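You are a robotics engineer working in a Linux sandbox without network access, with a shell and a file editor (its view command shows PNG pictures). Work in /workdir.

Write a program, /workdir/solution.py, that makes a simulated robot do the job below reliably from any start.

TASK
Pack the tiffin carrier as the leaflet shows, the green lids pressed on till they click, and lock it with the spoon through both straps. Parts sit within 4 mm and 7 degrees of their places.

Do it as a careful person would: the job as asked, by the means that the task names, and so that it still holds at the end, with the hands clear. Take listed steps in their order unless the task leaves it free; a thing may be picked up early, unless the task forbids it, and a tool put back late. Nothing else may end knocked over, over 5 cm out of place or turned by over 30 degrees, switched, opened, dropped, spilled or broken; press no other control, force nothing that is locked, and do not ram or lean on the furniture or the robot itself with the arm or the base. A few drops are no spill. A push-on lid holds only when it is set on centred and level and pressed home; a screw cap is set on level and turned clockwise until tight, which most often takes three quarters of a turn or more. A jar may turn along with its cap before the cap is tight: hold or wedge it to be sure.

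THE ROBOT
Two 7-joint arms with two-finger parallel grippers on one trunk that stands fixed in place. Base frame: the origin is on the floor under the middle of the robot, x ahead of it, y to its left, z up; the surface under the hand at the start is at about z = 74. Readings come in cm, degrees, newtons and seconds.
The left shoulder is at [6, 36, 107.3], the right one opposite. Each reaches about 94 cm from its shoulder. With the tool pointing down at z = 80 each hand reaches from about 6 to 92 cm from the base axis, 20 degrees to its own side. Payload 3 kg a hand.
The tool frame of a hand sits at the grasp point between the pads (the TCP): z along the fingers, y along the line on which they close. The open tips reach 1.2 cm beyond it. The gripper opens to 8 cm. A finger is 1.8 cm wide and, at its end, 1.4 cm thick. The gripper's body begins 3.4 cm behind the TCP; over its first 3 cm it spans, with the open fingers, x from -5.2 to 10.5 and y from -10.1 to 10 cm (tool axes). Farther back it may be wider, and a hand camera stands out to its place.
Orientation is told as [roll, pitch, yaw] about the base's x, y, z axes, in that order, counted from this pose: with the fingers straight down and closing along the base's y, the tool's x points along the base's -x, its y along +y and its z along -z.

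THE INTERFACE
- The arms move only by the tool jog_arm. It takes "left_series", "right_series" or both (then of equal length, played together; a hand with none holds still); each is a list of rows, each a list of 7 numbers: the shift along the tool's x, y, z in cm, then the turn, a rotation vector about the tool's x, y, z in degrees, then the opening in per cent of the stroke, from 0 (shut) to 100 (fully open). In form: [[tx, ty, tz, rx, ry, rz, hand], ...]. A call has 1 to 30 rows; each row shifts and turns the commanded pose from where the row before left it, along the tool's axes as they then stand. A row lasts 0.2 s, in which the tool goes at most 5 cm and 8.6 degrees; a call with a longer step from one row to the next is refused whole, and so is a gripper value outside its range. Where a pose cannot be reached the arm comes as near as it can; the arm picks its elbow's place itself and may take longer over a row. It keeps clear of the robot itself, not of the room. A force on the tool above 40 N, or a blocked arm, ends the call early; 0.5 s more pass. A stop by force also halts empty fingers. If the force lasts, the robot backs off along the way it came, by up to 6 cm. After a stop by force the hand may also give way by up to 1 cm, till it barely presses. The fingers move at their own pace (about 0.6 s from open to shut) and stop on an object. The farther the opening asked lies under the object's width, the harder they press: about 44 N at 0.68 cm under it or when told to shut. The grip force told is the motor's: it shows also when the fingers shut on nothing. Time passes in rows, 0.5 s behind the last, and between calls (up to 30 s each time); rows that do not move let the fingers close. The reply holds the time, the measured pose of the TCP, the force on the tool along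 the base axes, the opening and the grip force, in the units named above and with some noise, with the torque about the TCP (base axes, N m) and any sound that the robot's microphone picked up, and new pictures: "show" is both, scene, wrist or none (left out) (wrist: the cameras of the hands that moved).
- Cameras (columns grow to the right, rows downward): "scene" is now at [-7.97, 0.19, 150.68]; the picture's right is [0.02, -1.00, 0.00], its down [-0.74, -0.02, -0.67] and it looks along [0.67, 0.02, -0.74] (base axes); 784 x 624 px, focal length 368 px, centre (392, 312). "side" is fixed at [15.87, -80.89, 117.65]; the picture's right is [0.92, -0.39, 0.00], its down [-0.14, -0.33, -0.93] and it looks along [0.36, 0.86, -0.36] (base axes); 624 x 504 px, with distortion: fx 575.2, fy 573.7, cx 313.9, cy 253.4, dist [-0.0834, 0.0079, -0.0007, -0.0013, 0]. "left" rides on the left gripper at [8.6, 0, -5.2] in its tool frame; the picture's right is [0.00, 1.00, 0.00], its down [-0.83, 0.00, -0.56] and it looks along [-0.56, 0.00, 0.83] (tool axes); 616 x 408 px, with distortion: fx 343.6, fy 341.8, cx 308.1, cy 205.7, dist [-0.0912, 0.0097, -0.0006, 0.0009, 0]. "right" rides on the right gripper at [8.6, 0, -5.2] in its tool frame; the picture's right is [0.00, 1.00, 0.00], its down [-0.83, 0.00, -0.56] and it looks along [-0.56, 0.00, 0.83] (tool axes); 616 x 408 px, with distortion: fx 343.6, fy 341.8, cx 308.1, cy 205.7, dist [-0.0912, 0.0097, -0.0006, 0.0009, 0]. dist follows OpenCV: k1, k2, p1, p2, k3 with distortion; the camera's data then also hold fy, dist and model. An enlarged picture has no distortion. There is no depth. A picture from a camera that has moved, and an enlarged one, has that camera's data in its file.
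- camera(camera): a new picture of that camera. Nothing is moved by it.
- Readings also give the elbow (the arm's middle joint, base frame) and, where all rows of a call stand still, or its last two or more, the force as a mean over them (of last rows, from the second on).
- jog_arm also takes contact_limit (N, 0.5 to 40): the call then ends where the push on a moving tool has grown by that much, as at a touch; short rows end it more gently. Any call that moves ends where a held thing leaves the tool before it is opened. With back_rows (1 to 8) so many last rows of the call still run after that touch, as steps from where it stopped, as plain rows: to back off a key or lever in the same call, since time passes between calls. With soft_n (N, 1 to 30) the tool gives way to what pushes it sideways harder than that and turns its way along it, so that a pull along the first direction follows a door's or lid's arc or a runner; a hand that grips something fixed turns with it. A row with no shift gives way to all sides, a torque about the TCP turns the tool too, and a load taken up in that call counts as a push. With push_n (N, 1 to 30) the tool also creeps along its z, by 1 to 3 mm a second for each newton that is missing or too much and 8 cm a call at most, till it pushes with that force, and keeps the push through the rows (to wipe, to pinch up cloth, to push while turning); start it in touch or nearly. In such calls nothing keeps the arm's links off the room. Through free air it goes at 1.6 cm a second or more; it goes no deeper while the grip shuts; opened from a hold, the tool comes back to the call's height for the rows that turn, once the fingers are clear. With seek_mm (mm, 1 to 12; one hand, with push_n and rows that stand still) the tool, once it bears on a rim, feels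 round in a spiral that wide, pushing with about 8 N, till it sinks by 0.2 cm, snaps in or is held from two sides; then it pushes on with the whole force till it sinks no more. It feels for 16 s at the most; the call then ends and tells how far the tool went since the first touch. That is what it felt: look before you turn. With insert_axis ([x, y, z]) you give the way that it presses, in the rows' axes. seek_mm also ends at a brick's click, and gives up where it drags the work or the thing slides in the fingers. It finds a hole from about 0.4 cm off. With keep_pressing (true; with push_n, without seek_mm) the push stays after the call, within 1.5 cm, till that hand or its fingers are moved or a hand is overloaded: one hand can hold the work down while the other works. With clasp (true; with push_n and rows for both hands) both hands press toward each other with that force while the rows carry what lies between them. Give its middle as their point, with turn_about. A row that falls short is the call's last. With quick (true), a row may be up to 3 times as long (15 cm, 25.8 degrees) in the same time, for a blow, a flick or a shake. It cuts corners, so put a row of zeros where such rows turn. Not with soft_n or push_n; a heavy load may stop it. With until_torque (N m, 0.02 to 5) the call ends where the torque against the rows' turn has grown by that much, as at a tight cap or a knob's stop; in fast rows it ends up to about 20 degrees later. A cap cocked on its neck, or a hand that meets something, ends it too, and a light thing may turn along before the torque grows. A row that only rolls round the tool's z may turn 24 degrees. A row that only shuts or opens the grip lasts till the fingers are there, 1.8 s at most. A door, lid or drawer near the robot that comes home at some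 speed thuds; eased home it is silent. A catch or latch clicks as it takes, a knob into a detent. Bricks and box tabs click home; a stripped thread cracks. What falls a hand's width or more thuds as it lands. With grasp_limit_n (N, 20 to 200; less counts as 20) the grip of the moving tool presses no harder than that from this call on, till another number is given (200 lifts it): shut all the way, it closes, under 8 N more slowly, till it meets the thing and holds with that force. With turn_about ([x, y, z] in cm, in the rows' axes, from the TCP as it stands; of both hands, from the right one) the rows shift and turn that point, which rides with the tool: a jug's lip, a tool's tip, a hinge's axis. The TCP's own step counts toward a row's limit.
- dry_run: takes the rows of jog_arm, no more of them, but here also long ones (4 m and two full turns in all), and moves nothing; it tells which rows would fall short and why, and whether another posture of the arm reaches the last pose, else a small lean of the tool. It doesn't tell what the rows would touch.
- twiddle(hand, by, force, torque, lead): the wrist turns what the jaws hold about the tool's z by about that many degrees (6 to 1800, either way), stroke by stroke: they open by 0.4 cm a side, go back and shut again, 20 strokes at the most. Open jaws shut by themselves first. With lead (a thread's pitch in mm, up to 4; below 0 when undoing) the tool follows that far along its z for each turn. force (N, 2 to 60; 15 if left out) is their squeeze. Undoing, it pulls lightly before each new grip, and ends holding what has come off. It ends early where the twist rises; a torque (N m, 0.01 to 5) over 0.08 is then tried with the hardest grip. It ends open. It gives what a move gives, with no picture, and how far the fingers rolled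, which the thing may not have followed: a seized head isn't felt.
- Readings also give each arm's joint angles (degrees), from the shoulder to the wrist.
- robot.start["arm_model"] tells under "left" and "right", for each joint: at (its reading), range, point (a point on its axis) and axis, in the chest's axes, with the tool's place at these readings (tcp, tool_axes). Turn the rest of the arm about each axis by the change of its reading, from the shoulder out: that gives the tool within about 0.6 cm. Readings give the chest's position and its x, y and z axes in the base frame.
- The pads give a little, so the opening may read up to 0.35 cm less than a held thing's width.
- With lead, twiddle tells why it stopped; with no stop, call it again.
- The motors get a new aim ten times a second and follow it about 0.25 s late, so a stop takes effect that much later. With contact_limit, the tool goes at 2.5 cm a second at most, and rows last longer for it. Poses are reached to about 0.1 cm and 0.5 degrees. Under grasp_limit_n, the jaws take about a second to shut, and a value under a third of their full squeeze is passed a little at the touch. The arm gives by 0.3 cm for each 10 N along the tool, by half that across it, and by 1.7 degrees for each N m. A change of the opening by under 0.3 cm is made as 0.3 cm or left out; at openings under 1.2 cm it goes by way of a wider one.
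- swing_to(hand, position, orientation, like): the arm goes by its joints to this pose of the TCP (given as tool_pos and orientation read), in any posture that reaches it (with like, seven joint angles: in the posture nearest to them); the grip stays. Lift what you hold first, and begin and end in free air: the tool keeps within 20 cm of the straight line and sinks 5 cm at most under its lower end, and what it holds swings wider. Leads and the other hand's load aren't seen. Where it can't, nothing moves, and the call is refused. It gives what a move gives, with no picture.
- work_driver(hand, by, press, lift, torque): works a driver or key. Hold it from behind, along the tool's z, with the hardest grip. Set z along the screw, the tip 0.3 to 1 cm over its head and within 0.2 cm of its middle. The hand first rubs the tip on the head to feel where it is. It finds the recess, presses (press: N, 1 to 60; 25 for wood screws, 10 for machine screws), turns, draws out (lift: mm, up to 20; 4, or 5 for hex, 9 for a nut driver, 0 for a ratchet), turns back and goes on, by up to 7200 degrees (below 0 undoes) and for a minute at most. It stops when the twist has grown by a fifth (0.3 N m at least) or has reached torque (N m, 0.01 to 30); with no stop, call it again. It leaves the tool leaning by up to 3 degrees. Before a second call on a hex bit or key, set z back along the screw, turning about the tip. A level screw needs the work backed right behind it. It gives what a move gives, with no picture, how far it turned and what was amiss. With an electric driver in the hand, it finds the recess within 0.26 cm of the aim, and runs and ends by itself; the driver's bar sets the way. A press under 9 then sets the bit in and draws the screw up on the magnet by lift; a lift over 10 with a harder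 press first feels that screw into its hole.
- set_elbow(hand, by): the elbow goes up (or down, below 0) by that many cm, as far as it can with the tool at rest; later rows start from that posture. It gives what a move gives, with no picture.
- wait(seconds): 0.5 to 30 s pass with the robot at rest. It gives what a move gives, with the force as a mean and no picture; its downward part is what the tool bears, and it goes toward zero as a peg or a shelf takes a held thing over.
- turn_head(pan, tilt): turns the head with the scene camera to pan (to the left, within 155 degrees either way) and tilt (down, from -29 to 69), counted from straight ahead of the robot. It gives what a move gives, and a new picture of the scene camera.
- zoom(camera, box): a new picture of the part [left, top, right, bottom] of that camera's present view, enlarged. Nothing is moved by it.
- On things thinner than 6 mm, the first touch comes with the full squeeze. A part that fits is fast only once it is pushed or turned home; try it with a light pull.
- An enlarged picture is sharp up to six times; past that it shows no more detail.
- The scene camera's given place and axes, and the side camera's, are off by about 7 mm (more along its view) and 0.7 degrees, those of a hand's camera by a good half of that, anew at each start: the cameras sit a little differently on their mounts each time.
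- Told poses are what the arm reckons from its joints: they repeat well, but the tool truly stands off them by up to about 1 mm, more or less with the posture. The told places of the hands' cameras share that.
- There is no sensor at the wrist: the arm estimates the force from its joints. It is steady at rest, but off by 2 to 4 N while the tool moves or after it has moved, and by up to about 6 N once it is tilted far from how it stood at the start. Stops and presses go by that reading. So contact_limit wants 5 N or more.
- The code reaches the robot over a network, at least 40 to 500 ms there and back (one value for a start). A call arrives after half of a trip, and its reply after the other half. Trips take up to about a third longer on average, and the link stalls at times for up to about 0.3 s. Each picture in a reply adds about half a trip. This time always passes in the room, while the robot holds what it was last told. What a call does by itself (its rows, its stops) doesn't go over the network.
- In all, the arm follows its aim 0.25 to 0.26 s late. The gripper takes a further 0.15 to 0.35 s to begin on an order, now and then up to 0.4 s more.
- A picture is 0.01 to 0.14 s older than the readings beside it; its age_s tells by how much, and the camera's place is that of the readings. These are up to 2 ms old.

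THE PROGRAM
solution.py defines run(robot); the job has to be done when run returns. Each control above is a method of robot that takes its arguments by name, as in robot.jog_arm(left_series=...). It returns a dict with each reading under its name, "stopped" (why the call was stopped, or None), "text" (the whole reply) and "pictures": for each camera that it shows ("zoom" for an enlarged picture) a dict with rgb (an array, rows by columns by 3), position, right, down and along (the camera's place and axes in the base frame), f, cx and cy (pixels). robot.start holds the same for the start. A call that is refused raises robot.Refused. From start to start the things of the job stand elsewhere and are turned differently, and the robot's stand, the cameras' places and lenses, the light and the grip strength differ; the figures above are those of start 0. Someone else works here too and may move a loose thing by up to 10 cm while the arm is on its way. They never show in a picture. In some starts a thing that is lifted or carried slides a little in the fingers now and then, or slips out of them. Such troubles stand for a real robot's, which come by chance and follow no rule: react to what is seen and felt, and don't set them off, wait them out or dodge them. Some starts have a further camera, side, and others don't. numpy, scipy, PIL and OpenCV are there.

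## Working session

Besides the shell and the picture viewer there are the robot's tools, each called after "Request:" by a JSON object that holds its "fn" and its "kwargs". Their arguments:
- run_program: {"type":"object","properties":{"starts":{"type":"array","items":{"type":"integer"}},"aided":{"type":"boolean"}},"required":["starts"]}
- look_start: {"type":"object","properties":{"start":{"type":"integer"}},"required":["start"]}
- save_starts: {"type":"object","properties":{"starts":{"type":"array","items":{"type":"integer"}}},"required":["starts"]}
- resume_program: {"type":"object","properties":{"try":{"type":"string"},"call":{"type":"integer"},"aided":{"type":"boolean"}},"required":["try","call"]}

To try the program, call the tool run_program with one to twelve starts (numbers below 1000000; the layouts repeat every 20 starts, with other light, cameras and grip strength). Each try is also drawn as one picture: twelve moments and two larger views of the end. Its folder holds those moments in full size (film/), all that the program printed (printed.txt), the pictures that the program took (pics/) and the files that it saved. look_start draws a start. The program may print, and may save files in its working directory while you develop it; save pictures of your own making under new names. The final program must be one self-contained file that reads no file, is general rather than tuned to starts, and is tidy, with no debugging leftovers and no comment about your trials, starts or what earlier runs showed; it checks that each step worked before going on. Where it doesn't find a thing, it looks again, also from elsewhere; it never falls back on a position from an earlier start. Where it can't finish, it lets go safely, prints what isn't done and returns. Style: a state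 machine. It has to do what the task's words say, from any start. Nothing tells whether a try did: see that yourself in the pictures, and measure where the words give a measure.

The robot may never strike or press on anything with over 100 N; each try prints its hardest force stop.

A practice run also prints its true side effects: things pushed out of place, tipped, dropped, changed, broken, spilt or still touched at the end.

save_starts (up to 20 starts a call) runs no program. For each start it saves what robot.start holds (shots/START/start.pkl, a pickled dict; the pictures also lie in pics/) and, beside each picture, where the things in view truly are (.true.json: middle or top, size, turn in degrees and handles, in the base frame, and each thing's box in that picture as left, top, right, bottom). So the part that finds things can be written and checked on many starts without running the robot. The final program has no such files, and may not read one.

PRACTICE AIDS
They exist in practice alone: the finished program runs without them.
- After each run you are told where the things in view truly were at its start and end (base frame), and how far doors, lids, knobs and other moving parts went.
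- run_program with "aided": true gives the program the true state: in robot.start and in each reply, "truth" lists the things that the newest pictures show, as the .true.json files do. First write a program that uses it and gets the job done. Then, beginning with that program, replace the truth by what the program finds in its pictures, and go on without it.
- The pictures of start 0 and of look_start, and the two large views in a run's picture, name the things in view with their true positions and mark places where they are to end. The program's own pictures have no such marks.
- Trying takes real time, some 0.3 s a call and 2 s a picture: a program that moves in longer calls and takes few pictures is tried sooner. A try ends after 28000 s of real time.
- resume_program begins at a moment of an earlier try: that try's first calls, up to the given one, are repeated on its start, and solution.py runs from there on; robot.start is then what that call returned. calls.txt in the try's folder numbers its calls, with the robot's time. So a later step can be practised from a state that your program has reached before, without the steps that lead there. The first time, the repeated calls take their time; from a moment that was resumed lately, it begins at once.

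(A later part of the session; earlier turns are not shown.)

```bash
cd /workdir && cat src/p6_job.py
```

```text
# ---------------------------------------------------------------- the state machine

VISITS = 12
ANY_WAY = (0.3, 0.3, 0.3, 4.0, 4.0, 2.0)
UP_OR_DOWN = (0.003, 0.1, 0.5, 0.3, 4.0, 0.01)
LEVEL = (0.003, 0.1, 0.5, 0.3, 0.3, 0.01)
UPRIGHT = (0.3, 0.3, 0.3, 0.1, 0.1, 0.01)
SLIPS = [(0, 0), (0.25, 0), (-0.25, 0), (0, 7), (0, -7)]
FEELERS = [(0, 0), (0, 0), (0.15, 0), (-0.15, 0), (0, 0.25), (0, -0.25), (0.3, 0), (-0.3, 0)]


class Job:
    """Each state is a method that does its piece of the work and returns the next state."""

    def __init__(self, robot):
        self.link = Link(robot)
        self.arms = [Arm(self.link, side) for side in ("left", "right")]
        self.world = World()
        self.head_mount, self.calibrated = np.eye(4), False
        self.todo = list(STEPS)
        self.visits, self.sought = collections.Counter(), set()
        self.plan = self.in_hand = self.origin = self.last_seen = None
        self.head_view = self.side_mount = self.lid = None
        self.clicks = 0

    def run(self):
        state = self.survey
        while state is not None:
            self.visits[state] += 1
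            if self.visits[state] > VISITS:
                state = self.give_up
            try:
                state = state()
            except Slipped:
                state = self.recover
            except (Blocked, self.link.robot.Refused):
                state = self.back_off

    # ---- what the states share

    @property
    def step(self):
        return self.todo[0]

    @property
    def handling(self):
        return HANDLING[self.step.name]

    @property
    def arm(self):
        return self.plan.arm

    @property
    def held(self):
        return Thing(self.step.name, self.arm.pose @ self.in_hand)

    def other(self, arm):
        return self.arms[arm is self.arms[0]]

    def hand_for(self, pose):
        """The hand's pose that gives the held part a pose in the carrier's frame.

        After jams it feels around that pose, across the way in."""
        tight, wide = FEELERS[self.visits[self.unjam] % len(FEELERS)]
        feeler = shift(0, wide, tight) if self.step.name == "spoon" else shift(tight, wide, 0)
        return self.world.carrier.pose @ feeler @ pose @ inverse(self.in_hand)

    def overview(self):
        """Finds the fixtures with the head's camera, and returns its enlarged views around them."""
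        world = self.world
        for arm in self.arms:
            arm.park()
        self.head_view = whole = View(self.link.picture("scene"), self.head_mount)
        for name in FIXTURES:
            if not world.named(name):
                world.find([whole], name)
        ends = [tray.pose[:3, 3] for tray in world.named(*TRAYS)]
        if len(ends) < 2:
            ends = box((52,), (24, -40), (TABLE,))
        return [View(self.link.picture("scene", middle, 0.34), self.head_mount)
                for middle in whole.project(np.linspace(*ends, 3))[0]]

    def look_down(self, arm, target, distance, aside, slope):
        """The hand camera's view of a point from over everything, or None if it cannot get there."""
        heading = arm.azimuth(shift(*target)) + arm.sign * aside
        obstacles = self.world.obstacles()
        for extra in (0, 3, 6, 9):
            hand = look_pose(target, distance + extra, heading, slope)
            if (hand[2, 3] > TABLE + 23 and clearance(hand, arm.width, obstacles) > 2.5
                    and arm.strain(hand, obstacles) < 2.0):
                self.other(arm).park()
                arm.travel(hand)
                return arm.look()
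        return None

    def measure_held(self, view):
        """Corrects the held part's pose in the hand, and tells whether it still sits well there."""
        held, carrier, handling = self.held, self.world.carrier, self.handling
        if view.share(held, [carrier]) < 0.6 * Camera(view.told, view.mount).share(held, ()):
            return True
        slips = [shift(x) @ turn(y=tilt) for x, tilt in SLIPS[:None if handling.guided else 1]]
        starts = [shift(z=-sag) @ held.pose @ slip for slip in slips for sag in (0, 0.4, 0.8, -0.3)]
        freedom = ANY_WAY if handling.guided else LEVEL if handling.soft else UP_OR_DOWN
        likeness, pose = fit_free([view], held, [carrier], starts, freedom)
        if (likeness < (GLIMPSED if handling.soft else FOUND)
                or tilt_of(inverse(held.pose) @ pose) > (15 if handling.guided else 8)):
            return handling.soft and self.arm.holds
        if not handling.guided:
            pose[:3, :3] = held.pose[:3, :3]
        self.in_hand = inverse(self.arm.pose) @ pose
        return True

    def has_room(self):
        """Whether the hand can take the part to its place the way that it now holds it."""
        goal, obstacles = self.hand_for(self.plan.release), self.world.obstacles()
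        return (clearance(goal, self.handling.loose, obstacles) > -0.3
                and self.arm.strain(goal, obstacles) < np.inf)

    def take_bearings(self):
        """Measures the held part and the carrier in one view; tells whether the part can go in."""
        world, carrier, view = self.world, self.world.carrier, self.arm.look()
        spoon, before = self.step.name == "spoon", carrier.pose
        if not spoon and not self.measure_held(view):
            return False
        view.hiders = [*view.hiders, self.held]
        if not world.locate(view, carrier):
            world.forget(carrier)
            return False
        if spoon and gap(before, carrier.pose) < 0.6:
            # This view runs along the spoon's way, and tells little of how long that is.
            carrier.pose = abreast(carrier.pose, before)
        return self.has_room()

    # ---- finding things

    def survey(self):
        """Takes stock of the table with the head's camera."""
        self.world.things = []
        views = self.overview()
        for name in filter(self.lacking, KINDS):
            self.world.find(views, name, self.lacking(name))
        return self.choose if self.calibrated else self.calibrate

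    def lacking(self, name):
        """How many things of a kind are still needed, and not known to be anywhere."""
        needed = sum(step.name == name for step in self.todo) + (name == "carrier")
        return max(0, needed - len(self.world.named(name)))

    def missing(self):
        """The kind of thing to look for, if any; later parts are looked for only once."""
        later = (step.name for step in self.todo if step.name not in self.sought)
        return next(filter(self.lacking, ("carrier", self.step.name, *later)), None)

    def calibrate(self):
        """Finds out how the cameras sit, from views all round the parts on each side."""
        world, offsets, seen = self.world, [], []
        loose = world.named(*HANDLING)
        middle = np.mean([thing.pose[1, 3] for thing in world.named("carrier") or loose] or [0.0])
        for arm in self.arms:
            group = [thing for thing in loose if arm.sign * (thing.pose[1, 3] - middle) > 0
                     and world.floor(thing.pose) > TABLE]
            if len(group) < 2:
                return self.survey
            target = np.mean([thing.pose[:3, 3] for thing in group], axis=0) + (0, 0, 2)
            views = [self.look_down(arm, target, 30, aside, slope)
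                     for aside, slope in ((90, 75), (10, 60), (-80, 75), (-170, 70))]
            views = [view for view in views if view]
            offsets.append(sweep(views[0], Thing("group", np.eye(4), Stack(group)), (), 5.0))
            for thing in group:
                thing.pose = offsets[-1] @ thing.pose
            group = [thing for thing in group
                     if refine(views[0], thing, world.others(thing), 1.8).likeness > FOUND]
            fit(list(itertools.product(views, group)), {thing: standing(thing) for thing in group},
                world.others(), [(arm.mount, [0.4] * 6)], (12, 8, 4, 2))
            seen += group
        view = self.head_view
        self.head_mount[:] = inverse(view.told) @ np.mean(offsets, axis=0) @ view.pose
        fit([(view, thing) for thing in seen], {}, (), [(self.head_mount, [0.7] * 6)], (8, 4, 2))
        self.calibrated = True
        return self.survey

    def search(self):
        """Looks for what is missing: where it was, with the head, and all over the table."""
        name = self.missing()
        self.sought.add(name)
        if any(self.world.find(views, name) for views in self.sights()) or name != self.missing():
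            return self.choose
        may_be_inside = self.visits[self.lift] and self.visits[self.search] < 3
        return self.inspect if may_be_inside else self.give_up

    def sights(self):
        def from_above(place, *asides):
            arm = self.arms[int(place[1] < 0)]
            views = (self.look_down(arm, place, 36, aside, 75) for aside in asides)
            return ([view] for view in views if view)

        if self.last_seen is not None:
            yield from from_above(raised(self.last_seen, TABLE)[:3, 3], 0, -90)
        yield self.overview()
        for y, x in itertools.product((-50, -25, 0, 25, 50), (45, 70)):
            yield from from_above(np.array([x, y, TABLE]), 0)

    # ---- taking a part

    def choose(self):
        """Picks the part, the arm and the hold for the next step."""
        if not self.todo:
            return self.finish
        if self.missing():
            return self.search
        plan = best_plan(self.arms, self.world, self.step)
        if plan is None:
            return self.survey
        self.plan = plan
        self.other(self.arm).park()
        if self.world.in_carrier(plan.thing):
            self.arm.opening = self.handling.loose
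            self.arm.travel(raised(self.grasp_pose(), CRUISE))
            return self.grasp
        return self.approach

    def approach(self):
        """Looks at the part and its neighbours from high up, and at the part from close by."""
        arm, world, thing = self.arm, self.world, self.plan.thing
        arm.opening = self.handling.wide
        near = [other for other in world.others(thing) if other.name != "leaflet"
                and gap(other.pose, thing.pose) < (24 if other is world.carrier else 15)]
        wanted = [thing, *(other for other in near if other is world.carrier)]
        arm.travel(world.vantage(arm, raised(self.grasp_pose(), CRUISE), wanted))
        view, moved = arm.look(), False
        for other in (thing, *near):
            if view.share(other, world.others(other)) > 0.5 and not world.locate(view, other):
                moved |= world.follow(view, other)
        if moved:
            return self.choose
        arm.travel(shift(z=8) @ self.grasp_pose())
        if world.locate(arm.look(), thing):
            return self.grasp
        self.last_seen = thing.pose
        world.forget(thing)
        return self.choose

    def grasp_pose(self):
        """The planned hold on the part where it is now, with the finger tips off the floor."""
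        hand = self.plan.thing.pose @ self.plan.twist @ self.plan.hold
        tips = apply(hand, box((-0.9, 0.9), (-3.5, 3.5), (1.2,)))[:, 2].min()
        return shift(z=max(0.0, self.world.floor(hand) + 0.12 - tips)) @ hand

    def grasp(self):
        """Feels its way down around the part, and checks that the jaws shut on it."""
        arm, thing, hand = self.arm, self.plan.thing, self.grasp_pose()
        inside = self.world.in_carrier(thing)
        above = raised(hand, CRUISE - 4) if inside else shift(z=3.0) @ hand
        if arm.settle(above) and arm.feel(hand) < 0.4:
            (arm.pinch if self.handling.soft else arm.grip)(self.handling.tight)
            if arm.holds and abs(arm.width - self.handling.width) < 0.35:
                arm.load = arm.width
                self.in_hand = inverse(arm.pose) @ thing.pose @ self.plan.twist
                self.in_hand[1, 3] = inverse(self.plan.hold)[1, 3]
                self.origin = self.origin if inside else thing.pose @ self.plan.twist
                self.world.forget(thing)
                return self.lift
            arm.grip(self.handling.loose if inside else self.handling.wide)
        self.world.misses.append(hand)
        arm.move(raised(arm.pose, CRUISE), step=1.5)
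        if inside:
            self.world.forget(thing)
        return self.inspect if inside else self.choose

    def lift(self):
        """Takes the part up, or out the way it went in."""
        arm, held, carrier = self.arm, self.held, self.world.carrier.pose
        out = shift(z=4.0) @ held.pose
        if self.world.in_carrier(held):
            if held.name == "spoon" and gap(held.pose, carrier @ self.plan.place) < 1.0:
                return self.slide
            out = carrier @ entry(held.name, inverse(carrier) @ held.pose)
        arm.move(out @ inverse(self.in_hand), step=0.8)
        self.clicks = self.link.clicks
        return self.carry if self.plan.put < np.inf else self.set_aside

    def set_aside(self):
        """Puts the part back, or down where both arms reach it, to be taken anew."""
        arm, name = self.arm, self.step.name
        pose = self.origin
        if self.plan.put == np.inf or arm.strain(pose @ inverse(self.in_hand),
                                                 self.world.obstacles()) == np.inf:
            pose = resting_place(arm, self.world, name, self.in_hand, upright((50, 0, 0), yaw_of(pose)))
        if pose is None:
            return self.give_up
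        self.put_down(pose)
        return self.choose

    def put_down(self, pose):
        arm, hand = self.arm, pose @ inverse(self.in_hand)
        self.other(arm).park()
        arm.travel(shift(z=6.0) @ hand)
        arm.feel(hand)
        arm.grip(self.handling.wide)
        self.world.things.append(Thing(self.step.name, pose))
        arm.move(raised(arm.pose, CRUISE), step=2.0)

    # ---- putting it in

    def carry(self):
        """Brings the part over the carrier, and looks whether that still stands where it did."""
        arm, world = self.arm, self.world
        over = raised(self.hand_for(entry(self.step.name, self.plan.release)), CRUISE)
        arm.travel(world.vantage(arm, over, [world.carrier], [Thing(self.step.name, self.in_hand)]))
        return self.align if self.take_bearings() else self.set_aside

    def align(self):
        """Lines the part up with its way in, till a look leaves nothing to correct."""
        way_in = entry(self.step.name, self.plan.release)
        if self.arm.pose[2, 3] > CRUISE - 1:
            self.arm.travel(self.hand_for(way_in))
        if self.step.name == "spoon":
            return self.aim_spoon
        for _ in range(3):
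            self.arm.settle(self.hand_for(way_in))
            if not self.take_bearings():
                return self.set_aside
            if self.arm.miss(self.hand_for(way_in)) < 0.3:
                break
        return self.lower if self.arm.settle(self.hand_for(way_in)) else self.set_aside

    def lower(self):
        """Takes the part down, and feels whether it gets to its place."""
        arm, handling, release = self.arm, self.handling, self.plan.release
        halt = raised(release, STRAP_TOP - 0.7) if handling.guided else shift(z=2.0) @ release
        if arm.feel(self.hand_for(halt)) > 0.3:
            return self.unjam
        if not handling.guided and self.carrier_moved():
            return self.unjam
        missing = arm.feel(self.hand_for(release))
        return self.release if missing + min(handling.drop, 0.0) < 0.3 else self.unjam

    def carrier_moved(self):
        """Whether a look from inside the carrier, which is too close to measure it, shows a shift."""
        carrier = self.world.carrier
        before = carrier.pose
        self.world.locate(self.arm.look(hiders=[self.held]), carrier)
        seen, carrier.pose = carrier.pose, before
        return gap(seen, before) > 0.6

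    def aim_spoon(self):
        """Measures the spoon against the carrier with both hands' cameras, and corrects its aim."""
        arm, helper, world = self.arm, self.other(self.arm), self.world
        way_in = entry("spoon", self.plan.place)
        way = [self.hand_for(way_in), self.hand_for(self.plan.place)]
        arm.settle(way[0])
        lookout = side_look(helper, arm, world, self.held, way)
        if lookout is None:
            return self.set_aside
        if helper.miss(lookout) > 3.0:
            helper.travel(lookout)
        for _ in range(3):
            self.side_mount = helper.mount.copy()
            view = self.side_view(apply(self.held.pose, SPOON_TIP))
            match = fit([(view, world.carrier)], {}, [self.held], [(view.mount, [0.2] * 6)],
                        (12, 6, 3))[0]
            starts = [arm.pose @ turn(y=tilt) @ self.in_hand
                      for tilt in sorted(np.arange(-30.0, 30.1, 1.5), key=abs)]
            likeness, pose = fit_free([view, arm.look()], self.held, [world.carrier], starts,
                                      np.multiply(ANY_WAY, 0.5))
            if min(match.quality, likeness) < FOUND:
                helper.park()
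                return self.carry if self.visits[self.aim_spoon] % 2 else self.set_aside
            self.in_hand = inverse(arm.pose) @ abreast(pose, self.held.pose)
            error = arm.miss(self.hand_for(way_in))
            if error > 1.0:
                return self.aim_spoon if self.has_room() else self.set_aside
            arm.settle(self.hand_for(way_in))
            if error < 0.12:
                break
        return self.thread

    def side_view(self, target):
        arm = self.arm
        view = self.other(arm).look(target, [Thing("palm", arm.pose, PALM),
                                             *fingers(arm.pose, arm.width)])
        view.mount = self.side_mount
        return view

    def thread(self):
        """Slides the spoon through the straps, and watches at each that it pushes nothing along."""
        arm, carrier, place = self.arm, self.world.carrier, self.plan.place
        home = self.step.seat + SPOON_TIP[0]
        for tip in (-STRAP + 0.8, STRAP + 0.8):
            if arm.feel(self.hand_for(place @ shift(x=tip - home))) > 0.3:
                return self.unjam
            hole = (0, 0, np.mean(HOLE))
            view, trial = self.side_view(apply(carrier.pose, hole)), carrier.at(carrier.pose.copy())
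            fit([(view, trial)], {trial: [0.5, 0.05, 0.05, 0.1, 2.0, 0.3]}, [self.held], (), (20, 8, 3))
            if abs(apply(inverse(carrier.pose) @ trial.pose, hole)[0]) > 0.35:
                return self.unjam
        return self.release if arm.feel(self.hand_for(place)) < 0.25 else self.unjam

    def slide(self):
        """Moves a spoon that is already through both straps along to its place."""
        goal = abreast(self.held.pose, self.world.carrier.pose @ self.plan.place)
        self.arm.feel(goal @ inverse(self.in_hand))
        return self.release

    def unjam(self):
        """Takes a part that did not get to its place back out, for another go."""
        self.withdraw()
        if self.visits[self.unjam] % 4:
            return self.align
        self.world.misses.append(self.hand_for(self.plan.release))
        return self.set_aside

    def withdraw(self):
        """If the held part is on its way into the carrier, takes it back out along that way."""
        release = self.plan.release
        start, end = (apply(self.world.carrier.pose, pose[:3, 3])
                      for pose in (entry(self.step.name, release), release))
        out, here = unit(start - end), self.held.pose[:3, 3]
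        way = (start - here) @ out
        if way > 0.0 and np.linalg.norm(start - here - way * out) < 4.0:
            self.arm.move(shift(*way * out) @ self.arm.pose, step=0.6)

    def release(self):
        arm, self.last_seen = self.arm, self.held.pose
        arm.grip(self.handling.loose)
        self.other(arm).park()
        arm.move(shift(z=3.0) @ arm.pose, step=0.5)
        arm.move(raised(arm.pose, CRUISE), step=2.0)
        return self.inspect

    def inspect(self):
        """Looks whether the part sits in a seat that was free; if it does, the step is done."""
        world, carrier, name = self.world, self.world.carrier, self.step.name
        views = self.two_views()
        part, place = self.find_inside(views)
        if part is None:
            return self.choose
        lid, clicked = name == "green lid", self.link.clicks > self.clicks
        seated = (gap(place, part.pose) < (0.3 if name == "spoon" else 0.4) and tilt_of(part.pose) < 7
                  and abs(part.pose[2, 3] - place[2, 3]) < (0.9 if lid else 0.45))
        if lid and not clicked and seated and self.visits[self.press] < 2 * self.visits[self.lift]:
            self.lid = part.at(upright((*part.pose[:2, 3], place[2, 3])))
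            return self.press
        if not (clicked if lid else seated):
            world.things.append(part)
            return self.choose
        part.pose = place
        fit([(view, part) for view in views], {part: standing(part, 0.3, 1.0)}, [carrier], (), (6, 3))
        world.pack(part.at(inverse(carrier.pose) @ part.pose))
        self.todo.pop(0)
        self.visits.clear()
        world.misses.clear()
        return self.choose

    def find_inside(self, views):
        """The part and its seat, if the views show it at a free one; the planned seat comes first.

        After a slip the part may be anywhere, so it has to show more clearly."""
        carrier, name = self.world.carrier, self.step.name
        parts = carrier.shape.parts
        places = sorted((carrier.pose @ poses[0] for poses in free_seats(parts, self.step)),
                        key=lambda place: gap(place, carrier.pose @ self.plan.place))
        least = RECOGNISED if self.visits[self.recover] > self.visits[self.search] else FOUND
        for place in places:
            part = Thing(name, place, AMID_STEEL.get(name))
            starts = [place] + [sweep(views[0], part.at(shift(z=z) @ place), [carrier], radius)
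                                for z, radius in ((0, 1.5), (1, 3.0), (2, 3.0))]
            likeness, part.pose = fit_free(views, part, [carrier], starts,
                                           UPRIGHT if self.handling.soft else ANY_WAY)
            if likeness > least and not is_packed(parts, name, inverse(carrier.pose) @ part.pose):
                return part, min(places, key=lambda place: gap(place, part.pose))
        return None, None

    def two_views(self):
        """Views of the part's place from two points apart, with the carrier measured in them."""
        arm, world, carrier = self.arm, self.world, self.world.carrier
        arm.opening = 8.0
        self.other(arm).park()
        views, hands = [], []
        for _ in range(2):
            part = Thing(self.step.name, carrier.pose @ self.plan.place)
            over = raised(part.pose @ self.plan.hold, CRUISE)
            hands.append(world.vantage(arm, over, [part, carrier], away_from=hands))
            arm.travel(hands[-1])
            views.append(arm.look())
            world.locate(views[-1], carrier, [part])
        fit([(view, carrier) for view in views], {carrier: standing(carrier)}, [part], (), (4, 2))
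        return views

    def press(self):
        """Presses the lid with the shut fingers, harder each time, and listens for its click."""
        choice = press_pose([self.arm, self.other(self.arm)], self.world, self.lid)
        if choice is None:
            return self.give_up
        arm, hand = choice
        self.other(arm).park()
        arm.opening = 0.0
        arm.travel(raised(hand, TABLE + STRAP_TOP + 3))
        arm.settle(raised(hand, TABLE + STRAP_TOP + 3))
        arm.feel(shift(z=1.0) @ hand)
        for limit in (8, 18, 30):
            if self.link.clicks == self.clicks:
                arm.move(shift(z=-0.04 * limit) @ hand, step=0.15, contact_limit=limit)
        arm.move(shift(z=2.0) @ hand, step=0.5)
        arm.move(raised(hand, CRUISE), step=2.0)
        return self.inspect

    # ---- troubles and ends

    def recover(self):
        """When the grip has gone slack, looks whether the part is gone, and where it must be."""
        arm, self.last_seen = self.arm, self.held.pose
        if abs(arm.width - self.handling.width) < min(0.25, self.handling.width / 2):
            arm.load = arm.width
            self.withdraw()
            if fit_free([arm.look()], self.held, [self.world.carrier], [self.held.pose],
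                        UP_OR_DOWN)[0] > FOUND:
                return self.carry
        arm.grip(self.handling.loose)
        arm.move(raised(arm.pose, max(arm.pose[2, 3], CRUISE)), step=1.5)
        return self.inspect if gap(self.last_seen, self.world.carrier.pose) < 14.0 else self.choose

    def back_off(self):
        """After a blocked or refused move, lifts the hands and goes on from what can be seen."""
        for arm in self.arms:
            if arm.load:
                self.withdraw()
            if arm.pose[2, 3] < CRUISE:
                arm.move(raised(arm.pose, CRUISE), step=1.0)
        return self.carry if any(arm.load for arm in self.arms) else self.survey

    def finish(self):
        for arm in self.arms:
            arm.park()
        print("The carrier is packed and locked.")

    def give_up(self):
        """Puts down what is held, clears the hands and tells what is left."""
        try:
            if self.plan and self.arm.load:
                self.withdraw()
                self.put_down(self.origin)
            for arm in self.arms:
                arm.park()
        except (Slipped, Blocked, self.link.robot.Refused):
            print("The hands could not be cleared.")
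        print("Not done:", ", ".join(step.name for step in self.todo) or "nothing")


def run(robot):
    Job(robot).run()
```

```bash
cd /workdir && cat src/p3_arm.py src/p4_world.py
```

```text
# ---------------------------------------------------------------- the arms

class Slipped(Exception):
    """What a hand held has left it."""


class Blocked(Exception):
    """A hand met something on a way that was thought to be free."""


class Link:
    """The robot, its latest readings and the number of clicks that it has heard."""

    def __init__(self, robot):
        self.robot = robot
        self.state = robot.start
        self.clicks = 0

    def call(self, control, **arguments):
        reply = getattr(self.robot, control)(**arguments)
        self.state = {**self.state, **reply}
        self.clicks += any(line.startswith("heard") and ("snap" in line or "click" in line)
                           for line in reply["text"].splitlines())
        return reply

    def picture(self, camera, middle=None, span=None):
        """A camera's picture, or the enlarged part around a pixel."""
        if middle is None:
            return self.call("camera", camera=camera)["pictures"][camera]
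        size = np.array(self.robot.start["pictures"][camera]["rgb"].shape[1::-1])
        half = size * span / 2
        middle = np.clip(middle, half, size - half)
        corners = [int(value) for value in (*(middle - half), *(middle + half))]
        return self.call("zoom", camera=camera, box=corners)["pictures"]["zoom"]


class Arm:
    """One arm and its hand; load is the width of what it carries, or 0."""

    def __init__(self, link, side):
        self.link, self.side = link, side
        self.sign = 1 if side == "left" else -1
        self.opening, self.load = 8.0, 0.0
        self.mount = np.eye(4)
        start = link.robot.start
        model = start["arm_model"][side]
        chest = shift(*start["chest position"])
        chest[:3, :3] = np.array(start["chest axes"]).T
        self.home = np.array(model["at"], float)
        self.limits = np.array(model["range"], float)
        self.points = apply(chest, model["point"])
        self.axes = unit(np.array(model["axis"]) @ chest[:3, :3].T)
        tool = shift(*model["tcp"])
        tool[:3, :3] = Rotation.from_matrix(np.array(model["tool_axes"]).T).as_matrix()
        self.tool = chest @ tool

    def reading(self, name):
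        return self.link.state[f"{self.side}_{name}"]

    @property
    def pose(self):
        pose = shift(*self.reading("tool_pos"))
        pose[:3, :3] = Rotation.from_euler("xyz", self.reading("orientation"), True).as_matrix()
        return pose @ DOWN

    @property
    def width(self):
        return self.reading("width")

    @property
    def holds(self):
        return self.reading("gripper_force") > 0.9 and self.width > 0.12

    def look(self, target=None, hiders=()):
        """The view of the hand's camera, enlarged around a target if one is given."""
        hiders = [*fingers(self.pose, self.width), *hiders]
        if target is None:
            return View(self.link.picture(self.side), self.mount, hiders)
        middle = Camera(self.pose @ LENS, self.mount).project(target)[0]
        return View(self.link.picture(self.side, middle, 0.5), self.mount, hiders)

    def azimuth(self, pose):
        x, y = pose[:2, 3] - self.points[0, :2]
        return np.degrees(np.arctan2(y, x))

    def split(self, pose, near=None):
        """Position, yaw and tilt of a pose; the yaw is the one by near, else by the wrist's middle."""
        if near is None:
            near = self.azimuth(pose) + self.sign * self.limits[6].mean()
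        level = pose @ DOWN
        yaw = near + wrap(yaw_of(level) - near)
        return np.r_[pose[:3, 3], yaw, turn_of(turn(z=-yaw) @ level)]

    def chain(self, angles):
        """The joints' points and axes, and the tool's pose, at these joint angles."""
        pose, points, axes = np.eye(4), [], []
        for point, axis, angle in zip(self.points, self.axes, angles - self.home):
            points.append(pose[:3, :3] @ point + pose[:3, 3])
            axes.append(pose[:3, :3] @ axis)
            step = turn(*(axis * angle))
            step[:3, 3] = point - step[:3, :3] @ point
            pose = pose @ step
        return np.array(points), np.array(axes), pose @ self.tool

    def solve(self, pose):
        """Joint angles that give the pose with the elbow as high as may be, or None."""
        low, high = (self.limits + (3, -3)).T
        angles = np.array([-self.sign * self.azimuth(pose), 10, 0, 110, 0, 60, 0], float)
        angles[6] = self.sign * (self.split(pose)[3] - self.azimuth(pose))
        for _ in range(40):
            angles = np.clip(angles, low, high)
            points, axes, tool = self.chain(angles)
            error = np.r_[pose[:3, 3] - tool[:3, 3], 0.5 * turn_of(pose @ inverse(tool)),
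                          -0.01 * angles[2]]
            slope = np.vstack([np.radians(np.cross(axes, tool[:3, 3] - points)).T, 0.5 * axes.T,
                               0.01 * np.eye(7)[2]])
            for _ in range(2):
                step = np.linalg.solve(slope.T @ slope + 1e-5 * np.eye(7), slope.T @ error)
                slope[:, (angles <= low) & (step < 0) | (angles >= high) & (step > 0)] = 0.0
            if np.abs(step).max() < 0.5:
                return angles if np.abs(error[:6]).max() < 0.4 else None
            angles = angles + step * min(1.0, 20.0 / np.abs(step).max())
        return None

    def links(self, angles):
        """Points along the middle of the wrist and the forearm."""
        points, axes, _ = self.chain(angles)
        wrist = points[5] + np.outer((-6, 0, 6), axes[5])
        return np.vstack([wrist, np.linspace(points[5], points[3], 6)[1:]])

    def body(self, hand):
        """Points on the hand and the forearm, with the hand at that pose."""
        points = [apply(hand, PALM.room), *(finger.room for finger in fingers(hand, self.width))]
        angles = self.solve(hand)
        if angles is not None:
            points += [middle + box(*[(-4.0, 4.0)] * 3) for middle in self.links(angles)]
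        return np.vstack(points)

    def strain(self, pose, obstacles):
        """How awkward the pose is for the arm: 0 is easy, and infinity cannot be done."""
        angles = self.solve(pose)
        if angles is None or abs(angles[2]) > 80:
            return np.inf
        tall = obstacles[obstacles[:, 2] > pose[2, 3] + 6]
        if len(tall) and np.linalg.norm(tall[:, None] - self.links(angles), axis=2).min() < 7.0:
            return np.inf
        spare = np.minimum(angles - self.limits[:, 0], self.limits[:, 1] - angles)
        return (abs(angles[2]) / 80 + np.maximum(1 - spare / 25, 0).sum()
                + max(0.0, 70 - angles[3]) / 30)

    def jog(self, rows, **options):
        grip = 100.0 * self.opening / 8.0
        series = [[*map(float, row), grip] for row in rows]
        reply = self.link.call("jog_arm", **{self.side + "_series": series}, **options)
        slack = "left the tool" in (reply["stopped"] or "") and not self.holds
        if self.load and (slack or self.width < self.load - 0.18):
            self.load = 0.0
            raise Slipped
        return reply["stopped"]

    def grip(self, opening):
        self.opening, self.load = opening, 0.0
        self.jog(np.zeros((3, 6)))

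    def pinch(self, opening):
        """Shuts on soft food in the smallest strokes, a bit further each time, till it is felt."""
        for aim in np.arange(opening, opening - 0.41, -0.05):
            for stroke in (aim + 0.32, aim, aim):
                self.grip(stroke)
            if self.holds:
                break

    def move(self, goal, step=3.5, unwind=False, **options):
        """Goes straight to the goal, and tells whether nothing stopped it.

        It turns the short way, or with unwind the way that the wrist allows. What is held level
        at both ends stays level."""
        wrist = self.sign * self.reading("joint angles")[6]
        here = self.split(self.pose, self.azimuth(self.pose) + wrist)
        there = self.split(goal, None if unwind else here[3])
        for _ in range(12):
            change = there - here
            count = 1 + int(max(np.linalg.norm(change[:3]) / step,
                                (abs(change[3]) + np.linalg.norm(change[4:])) / 8.0))
            last = count <= 28
            batch = np.linspace(here, there, count + 1)[1:None if last else min(count, 31)]
            poses = [upright(stop[:3], stop[3]) @ turn(*stop[4:]) @ DOWN for stop in batch]
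            moves = [inverse(a) @ b for a, b in zip([self.pose, *poses], poses)]
            rows = [np.r_[move[:3, 3], turn_of(move)] for move in moves]
            stopped = self.jog(rows + [np.zeros(6)] * (2 * last), **options)
            if stopped and "left the tool" not in stopped:
                return False
            if last and not stopped:
                return True
            done = np.argmin([self.miss(pose) for pose in poses]) if stopped else -1
            here = self.split(self.pose, batch[done][3])
        return False

    def swing(self, goal):
        """Goes to the goal by its joints, in its plain posture, if that way stays high enough."""
        now, angles = np.array(self.reading("joint angles")), self.solve(goal)
        if angles is None or min(self.chain(between)[2][2, 3]
                                 for between in np.linspace(now, angles, 12)) < CRUISE - 2.5:
            return False
        orientation = Rotation.from_matrix((goal @ DOWN)[:3, :3]).as_euler("xyz", True)
        try:
            reply = self.link.call("swing_to", hand=self.side, position=goal[:3, 3].tolist(),
                                   orientation=orientation.tolist(), like=angles.tolist())
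        except self.link.robot.Refused:
            return False
        if reply["stopped"]:
            raise Blocked
        return True

    def travel(self, goal):
        """Goes to the goal over the top of everything."""
        up, over = (raised(pose, max(pose[2, 3], CRUISE)) for pose in (self.pose, goal))
        if self.miss(up) > 1.0 or not self.load and abs(self.width - self.opening) > 0.5:
            if not self.move(up):
                raise Blocked
        if self.load or not self.swing(over):
            if not self.move(over, unwind=True):
                raise Blocked
            self.lift_elbow()
        if goal[2, 3] < CRUISE and (self.miss(over) > 2.0 or not self.move(goal, step=2.5)):
            raise Blocked

    def park(self):
        """Goes out of the way of the other arm and of the head's camera."""
        place = hand_pose((32, 62 * self.sign, CRUISE + 5))
        if self.miss(place) > 3.0:
            self.travel(place)

    def miss(self, goal):
        """How far the hand is from the goal; a degree counts as 0.15 cm."""
        error = inverse(goal) @ self.pose
        return max(np.linalg.norm(error[:3, 3]), 0.15 * np.linalg.norm(turn_of(error)))

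    def settle(self, goal):
        """Goes to a goal close by as exactly as it can, and tells whether it is there."""
        for _ in range(3):
            if self.miss(goal) < 0.045 or not self.move(goal, step=1.5):
                break
        return self.miss(goal) < 0.25

    def feel(self, goal, limit=6.0):
        """Goes on till the goal or till it is held up, gently at the end; returns what is missing."""
        way = goal[:3, 3] - self.pose[:3, 3]
        missing, way = np.linalg.norm(way), unit(way)
        for _ in range(4):
            free = missing < 1.5 or self.move(shift(*-way) @ goal, step=0.5, contact_limit=limit)
            free = free and self.move(goal, step=0.2, contact_limit=limit)
            before, missing = missing, (goal[:3, 3] - self.pose[:3, 3]) @ way
            if free or missing < 0.3 or missing > before - 0.2:
                break
        return missing

    def lift_elbow(self):
        """Brings the elbow back up where turns of the wrist have swung it out."""
        angles = self.solve(self.pose)
        if angles is not None:
            sunk = self.chain(angles)[0][3, 2] - self.reading("elbow")[2]
            if sunk > 2.0:
                self.link.call("set_elbow", hand=self.side, by=float(sunk))


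# ---------------------------------------------------------------- what is where

GLIMPSED, CONFIRMED, FOUND, RECOGNISED = 0.22, 0.29, 0.35, 0.45
FAR = (11.0, 15.0)
SPOON_REST = 0.9
KINDS = ("rice tin", "tiffin lid", "chutney pot", "green lid", "empty tin", "carrier",
         "inner plate", "handle", "spoon", "idli")


class World:
    """The fixtures, the loose parts and the carrier, each where it was last seen.

    misses are the hand poses in which a part could not be taken or put in."""

    def __init__(self):
        self.things, self.misses = [], []
        self.carrier = Thing("carrier", shift(z=TABLE), Stack([Thing("frame", np.eye(4))]))

    def named(self, *names):
        return [thing for thing in self.things if thing.name in names]

    def others(self, *but):
        """The things that can hide something."""
        return [thing for thing in self.things if thing not in but and thing.name not in TRAYS]

    def obstacles(self, *but):
        rooms = [thing.room for thing in self.things if thing not in but]
        return np.vstack([np.zeros((0, 3)), *rooms])

    def floor(self, pose):
        """The height of the tray or the table under a pose."""
        for tray in self.named(*TRAYS):
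            if np.abs(inverse(tray.pose) @ pose)[:2, 3].max() < 15.5:
                return TRAY_FLOOR
        return TABLE

    def in_carrier(self, thing):
        return thing.pose[2, 3] > TABLE + 2.5 or (
            thing is not self.carrier and gap(thing.pose, self.carrier.pose) < 4.0)

    def levels(self, thing):
        """The heights at which the thing may stand."""
        if self.in_carrier(thing):
            return [thing.pose[2, 3]]
        floor = self.floor(thing.pose)
        return [floor + SPOON_REST, floor] if thing.name == "spoon" else [floor]

    def pack(self, part):
        self.carrier.shape = Stack([*self.carrier.shape.parts, part])

    def forget(self, thing):
        self.things = [other for other in self.things if other is not thing]

    def find(self, views, name, count=1):
        """Adds up to count things of a kind that the views show, and tells whether it did."""
        if name == "carrier":
            seed = self.carrier
        elif name in FIXTURES:
            seed = Thing(name, upright((0, 0, TABLE), -90))
        else:
            seed = Thing(name, shift(z=TRAY_FLOOR + SPOON_REST * (name == "spoon")))
        others = self.named(*TRAYS) if name in TRAYS else self.others()
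        if name == "carrier" and len(seed.shape.parts) > 1:
            matches = [refine(view, seed.at(seed.pose), others, *FAR) for view in views]
            candidates = [(match.likeness, match.thing) for match in matches]
        else:
            candidates = detect(views, seed, others)
        found = []
        for likeness, thing in sorted(candidates, key=lambda pair: -pair[0]):
            apart = all(gap(thing.pose, other.pose) > 3.5 for other in (*others, *found))
            alike = likeness > (GLIMPSED if name in FIXTURES else RECOGNISED)
            if apart and alike and len(found) < count:
                found.append(thing)
        if found and name == "carrier":
            self.carrier.pose, found = found[0].pose, [self.carrier]
        self.things += found
        return bool(found)

    def locate(self, view, thing, hiders=()):
        """Corrects a thing's pose if the view shows it close by, and tells whether it does."""
        others = [*self.others(thing), *hiders]
        near, far = (max((refine(view, thing.at(raised(thing.pose, z)), others, *reach)
                          for z in self.levels(thing)), key=lambda match: match.likeness)
                     for reach in ((), FAR if thing is self.carrier else (2.5, 8.0)))
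        match = far if far.likeness > near.likeness + 0.08 else near
        in_place = gap(match.thing.pose, thing.pose) < 0.4
        if match.likeness < (CONFIRMED if in_place else FOUND):
            return False
        thing.pose = match.thing.pose
        return True

    def follow(self, view, thing):
        """Looks all over the view for a thing that has been moved, and tells whether it is there."""
        known = self.things
        self.forget(thing)
        if self.find([view], thing.name):
            return True
        self.things = known
        return False

    def vantage(self, arm, pose, wanted, held=(), away_from=()):
        """The hand's pose, shifted sideways to where its camera sees the wanted things best."""
        def sight(hand):
            hiders = [*fingers(hand, arm.opening), *(part.at(hand @ part.pose) for part in held)]
            camera = Camera(hand @ LENS, arm.mount, hiders)
            shares = [camera.share(thing, self.others(thing)) for thing in wanted]
            return min(shares) + np.mean(shares) - 0.005 * gap(hand, pose)

        hands = [shift(*offset) @ pose for offset in grid((-10, 10), (-10, 10), 5.0)]
        hands = [hand for hand in hands if all(gap(hand, other) > 11 for other in away_from)]
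        obstacles = self.obstacles()
        return next((hand for hand in sorted(hands, key=sight, reverse=True)
                     if arm.strain(hand, obstacles) < 2.0), pose)


def fit_free(sightings, thing, others, starts, freedom):
    """Fits a part that may be tilted, from each start in turn till one fits well."""
    freedom = np.multiply(freedom, [1] * 5 + [1 if thing.shape.period else 0.01])
    best = 0.0, thing.pose
    for start, reaches in itertools.product(starts, ((10, 5, 3), (24, 12, 6, 3))):
        trial = thing.at(start.copy())
        matches = fit([(view, trial) for view in sightings], {trial: freedom}, others, (), reaches)
        likeness = np.mean([match.likeness for match in matches])
        if likeness > best[0] + 0.02:
            best = likeness, trial.pose
        if likeness > 0.62:
            break
    return best
```

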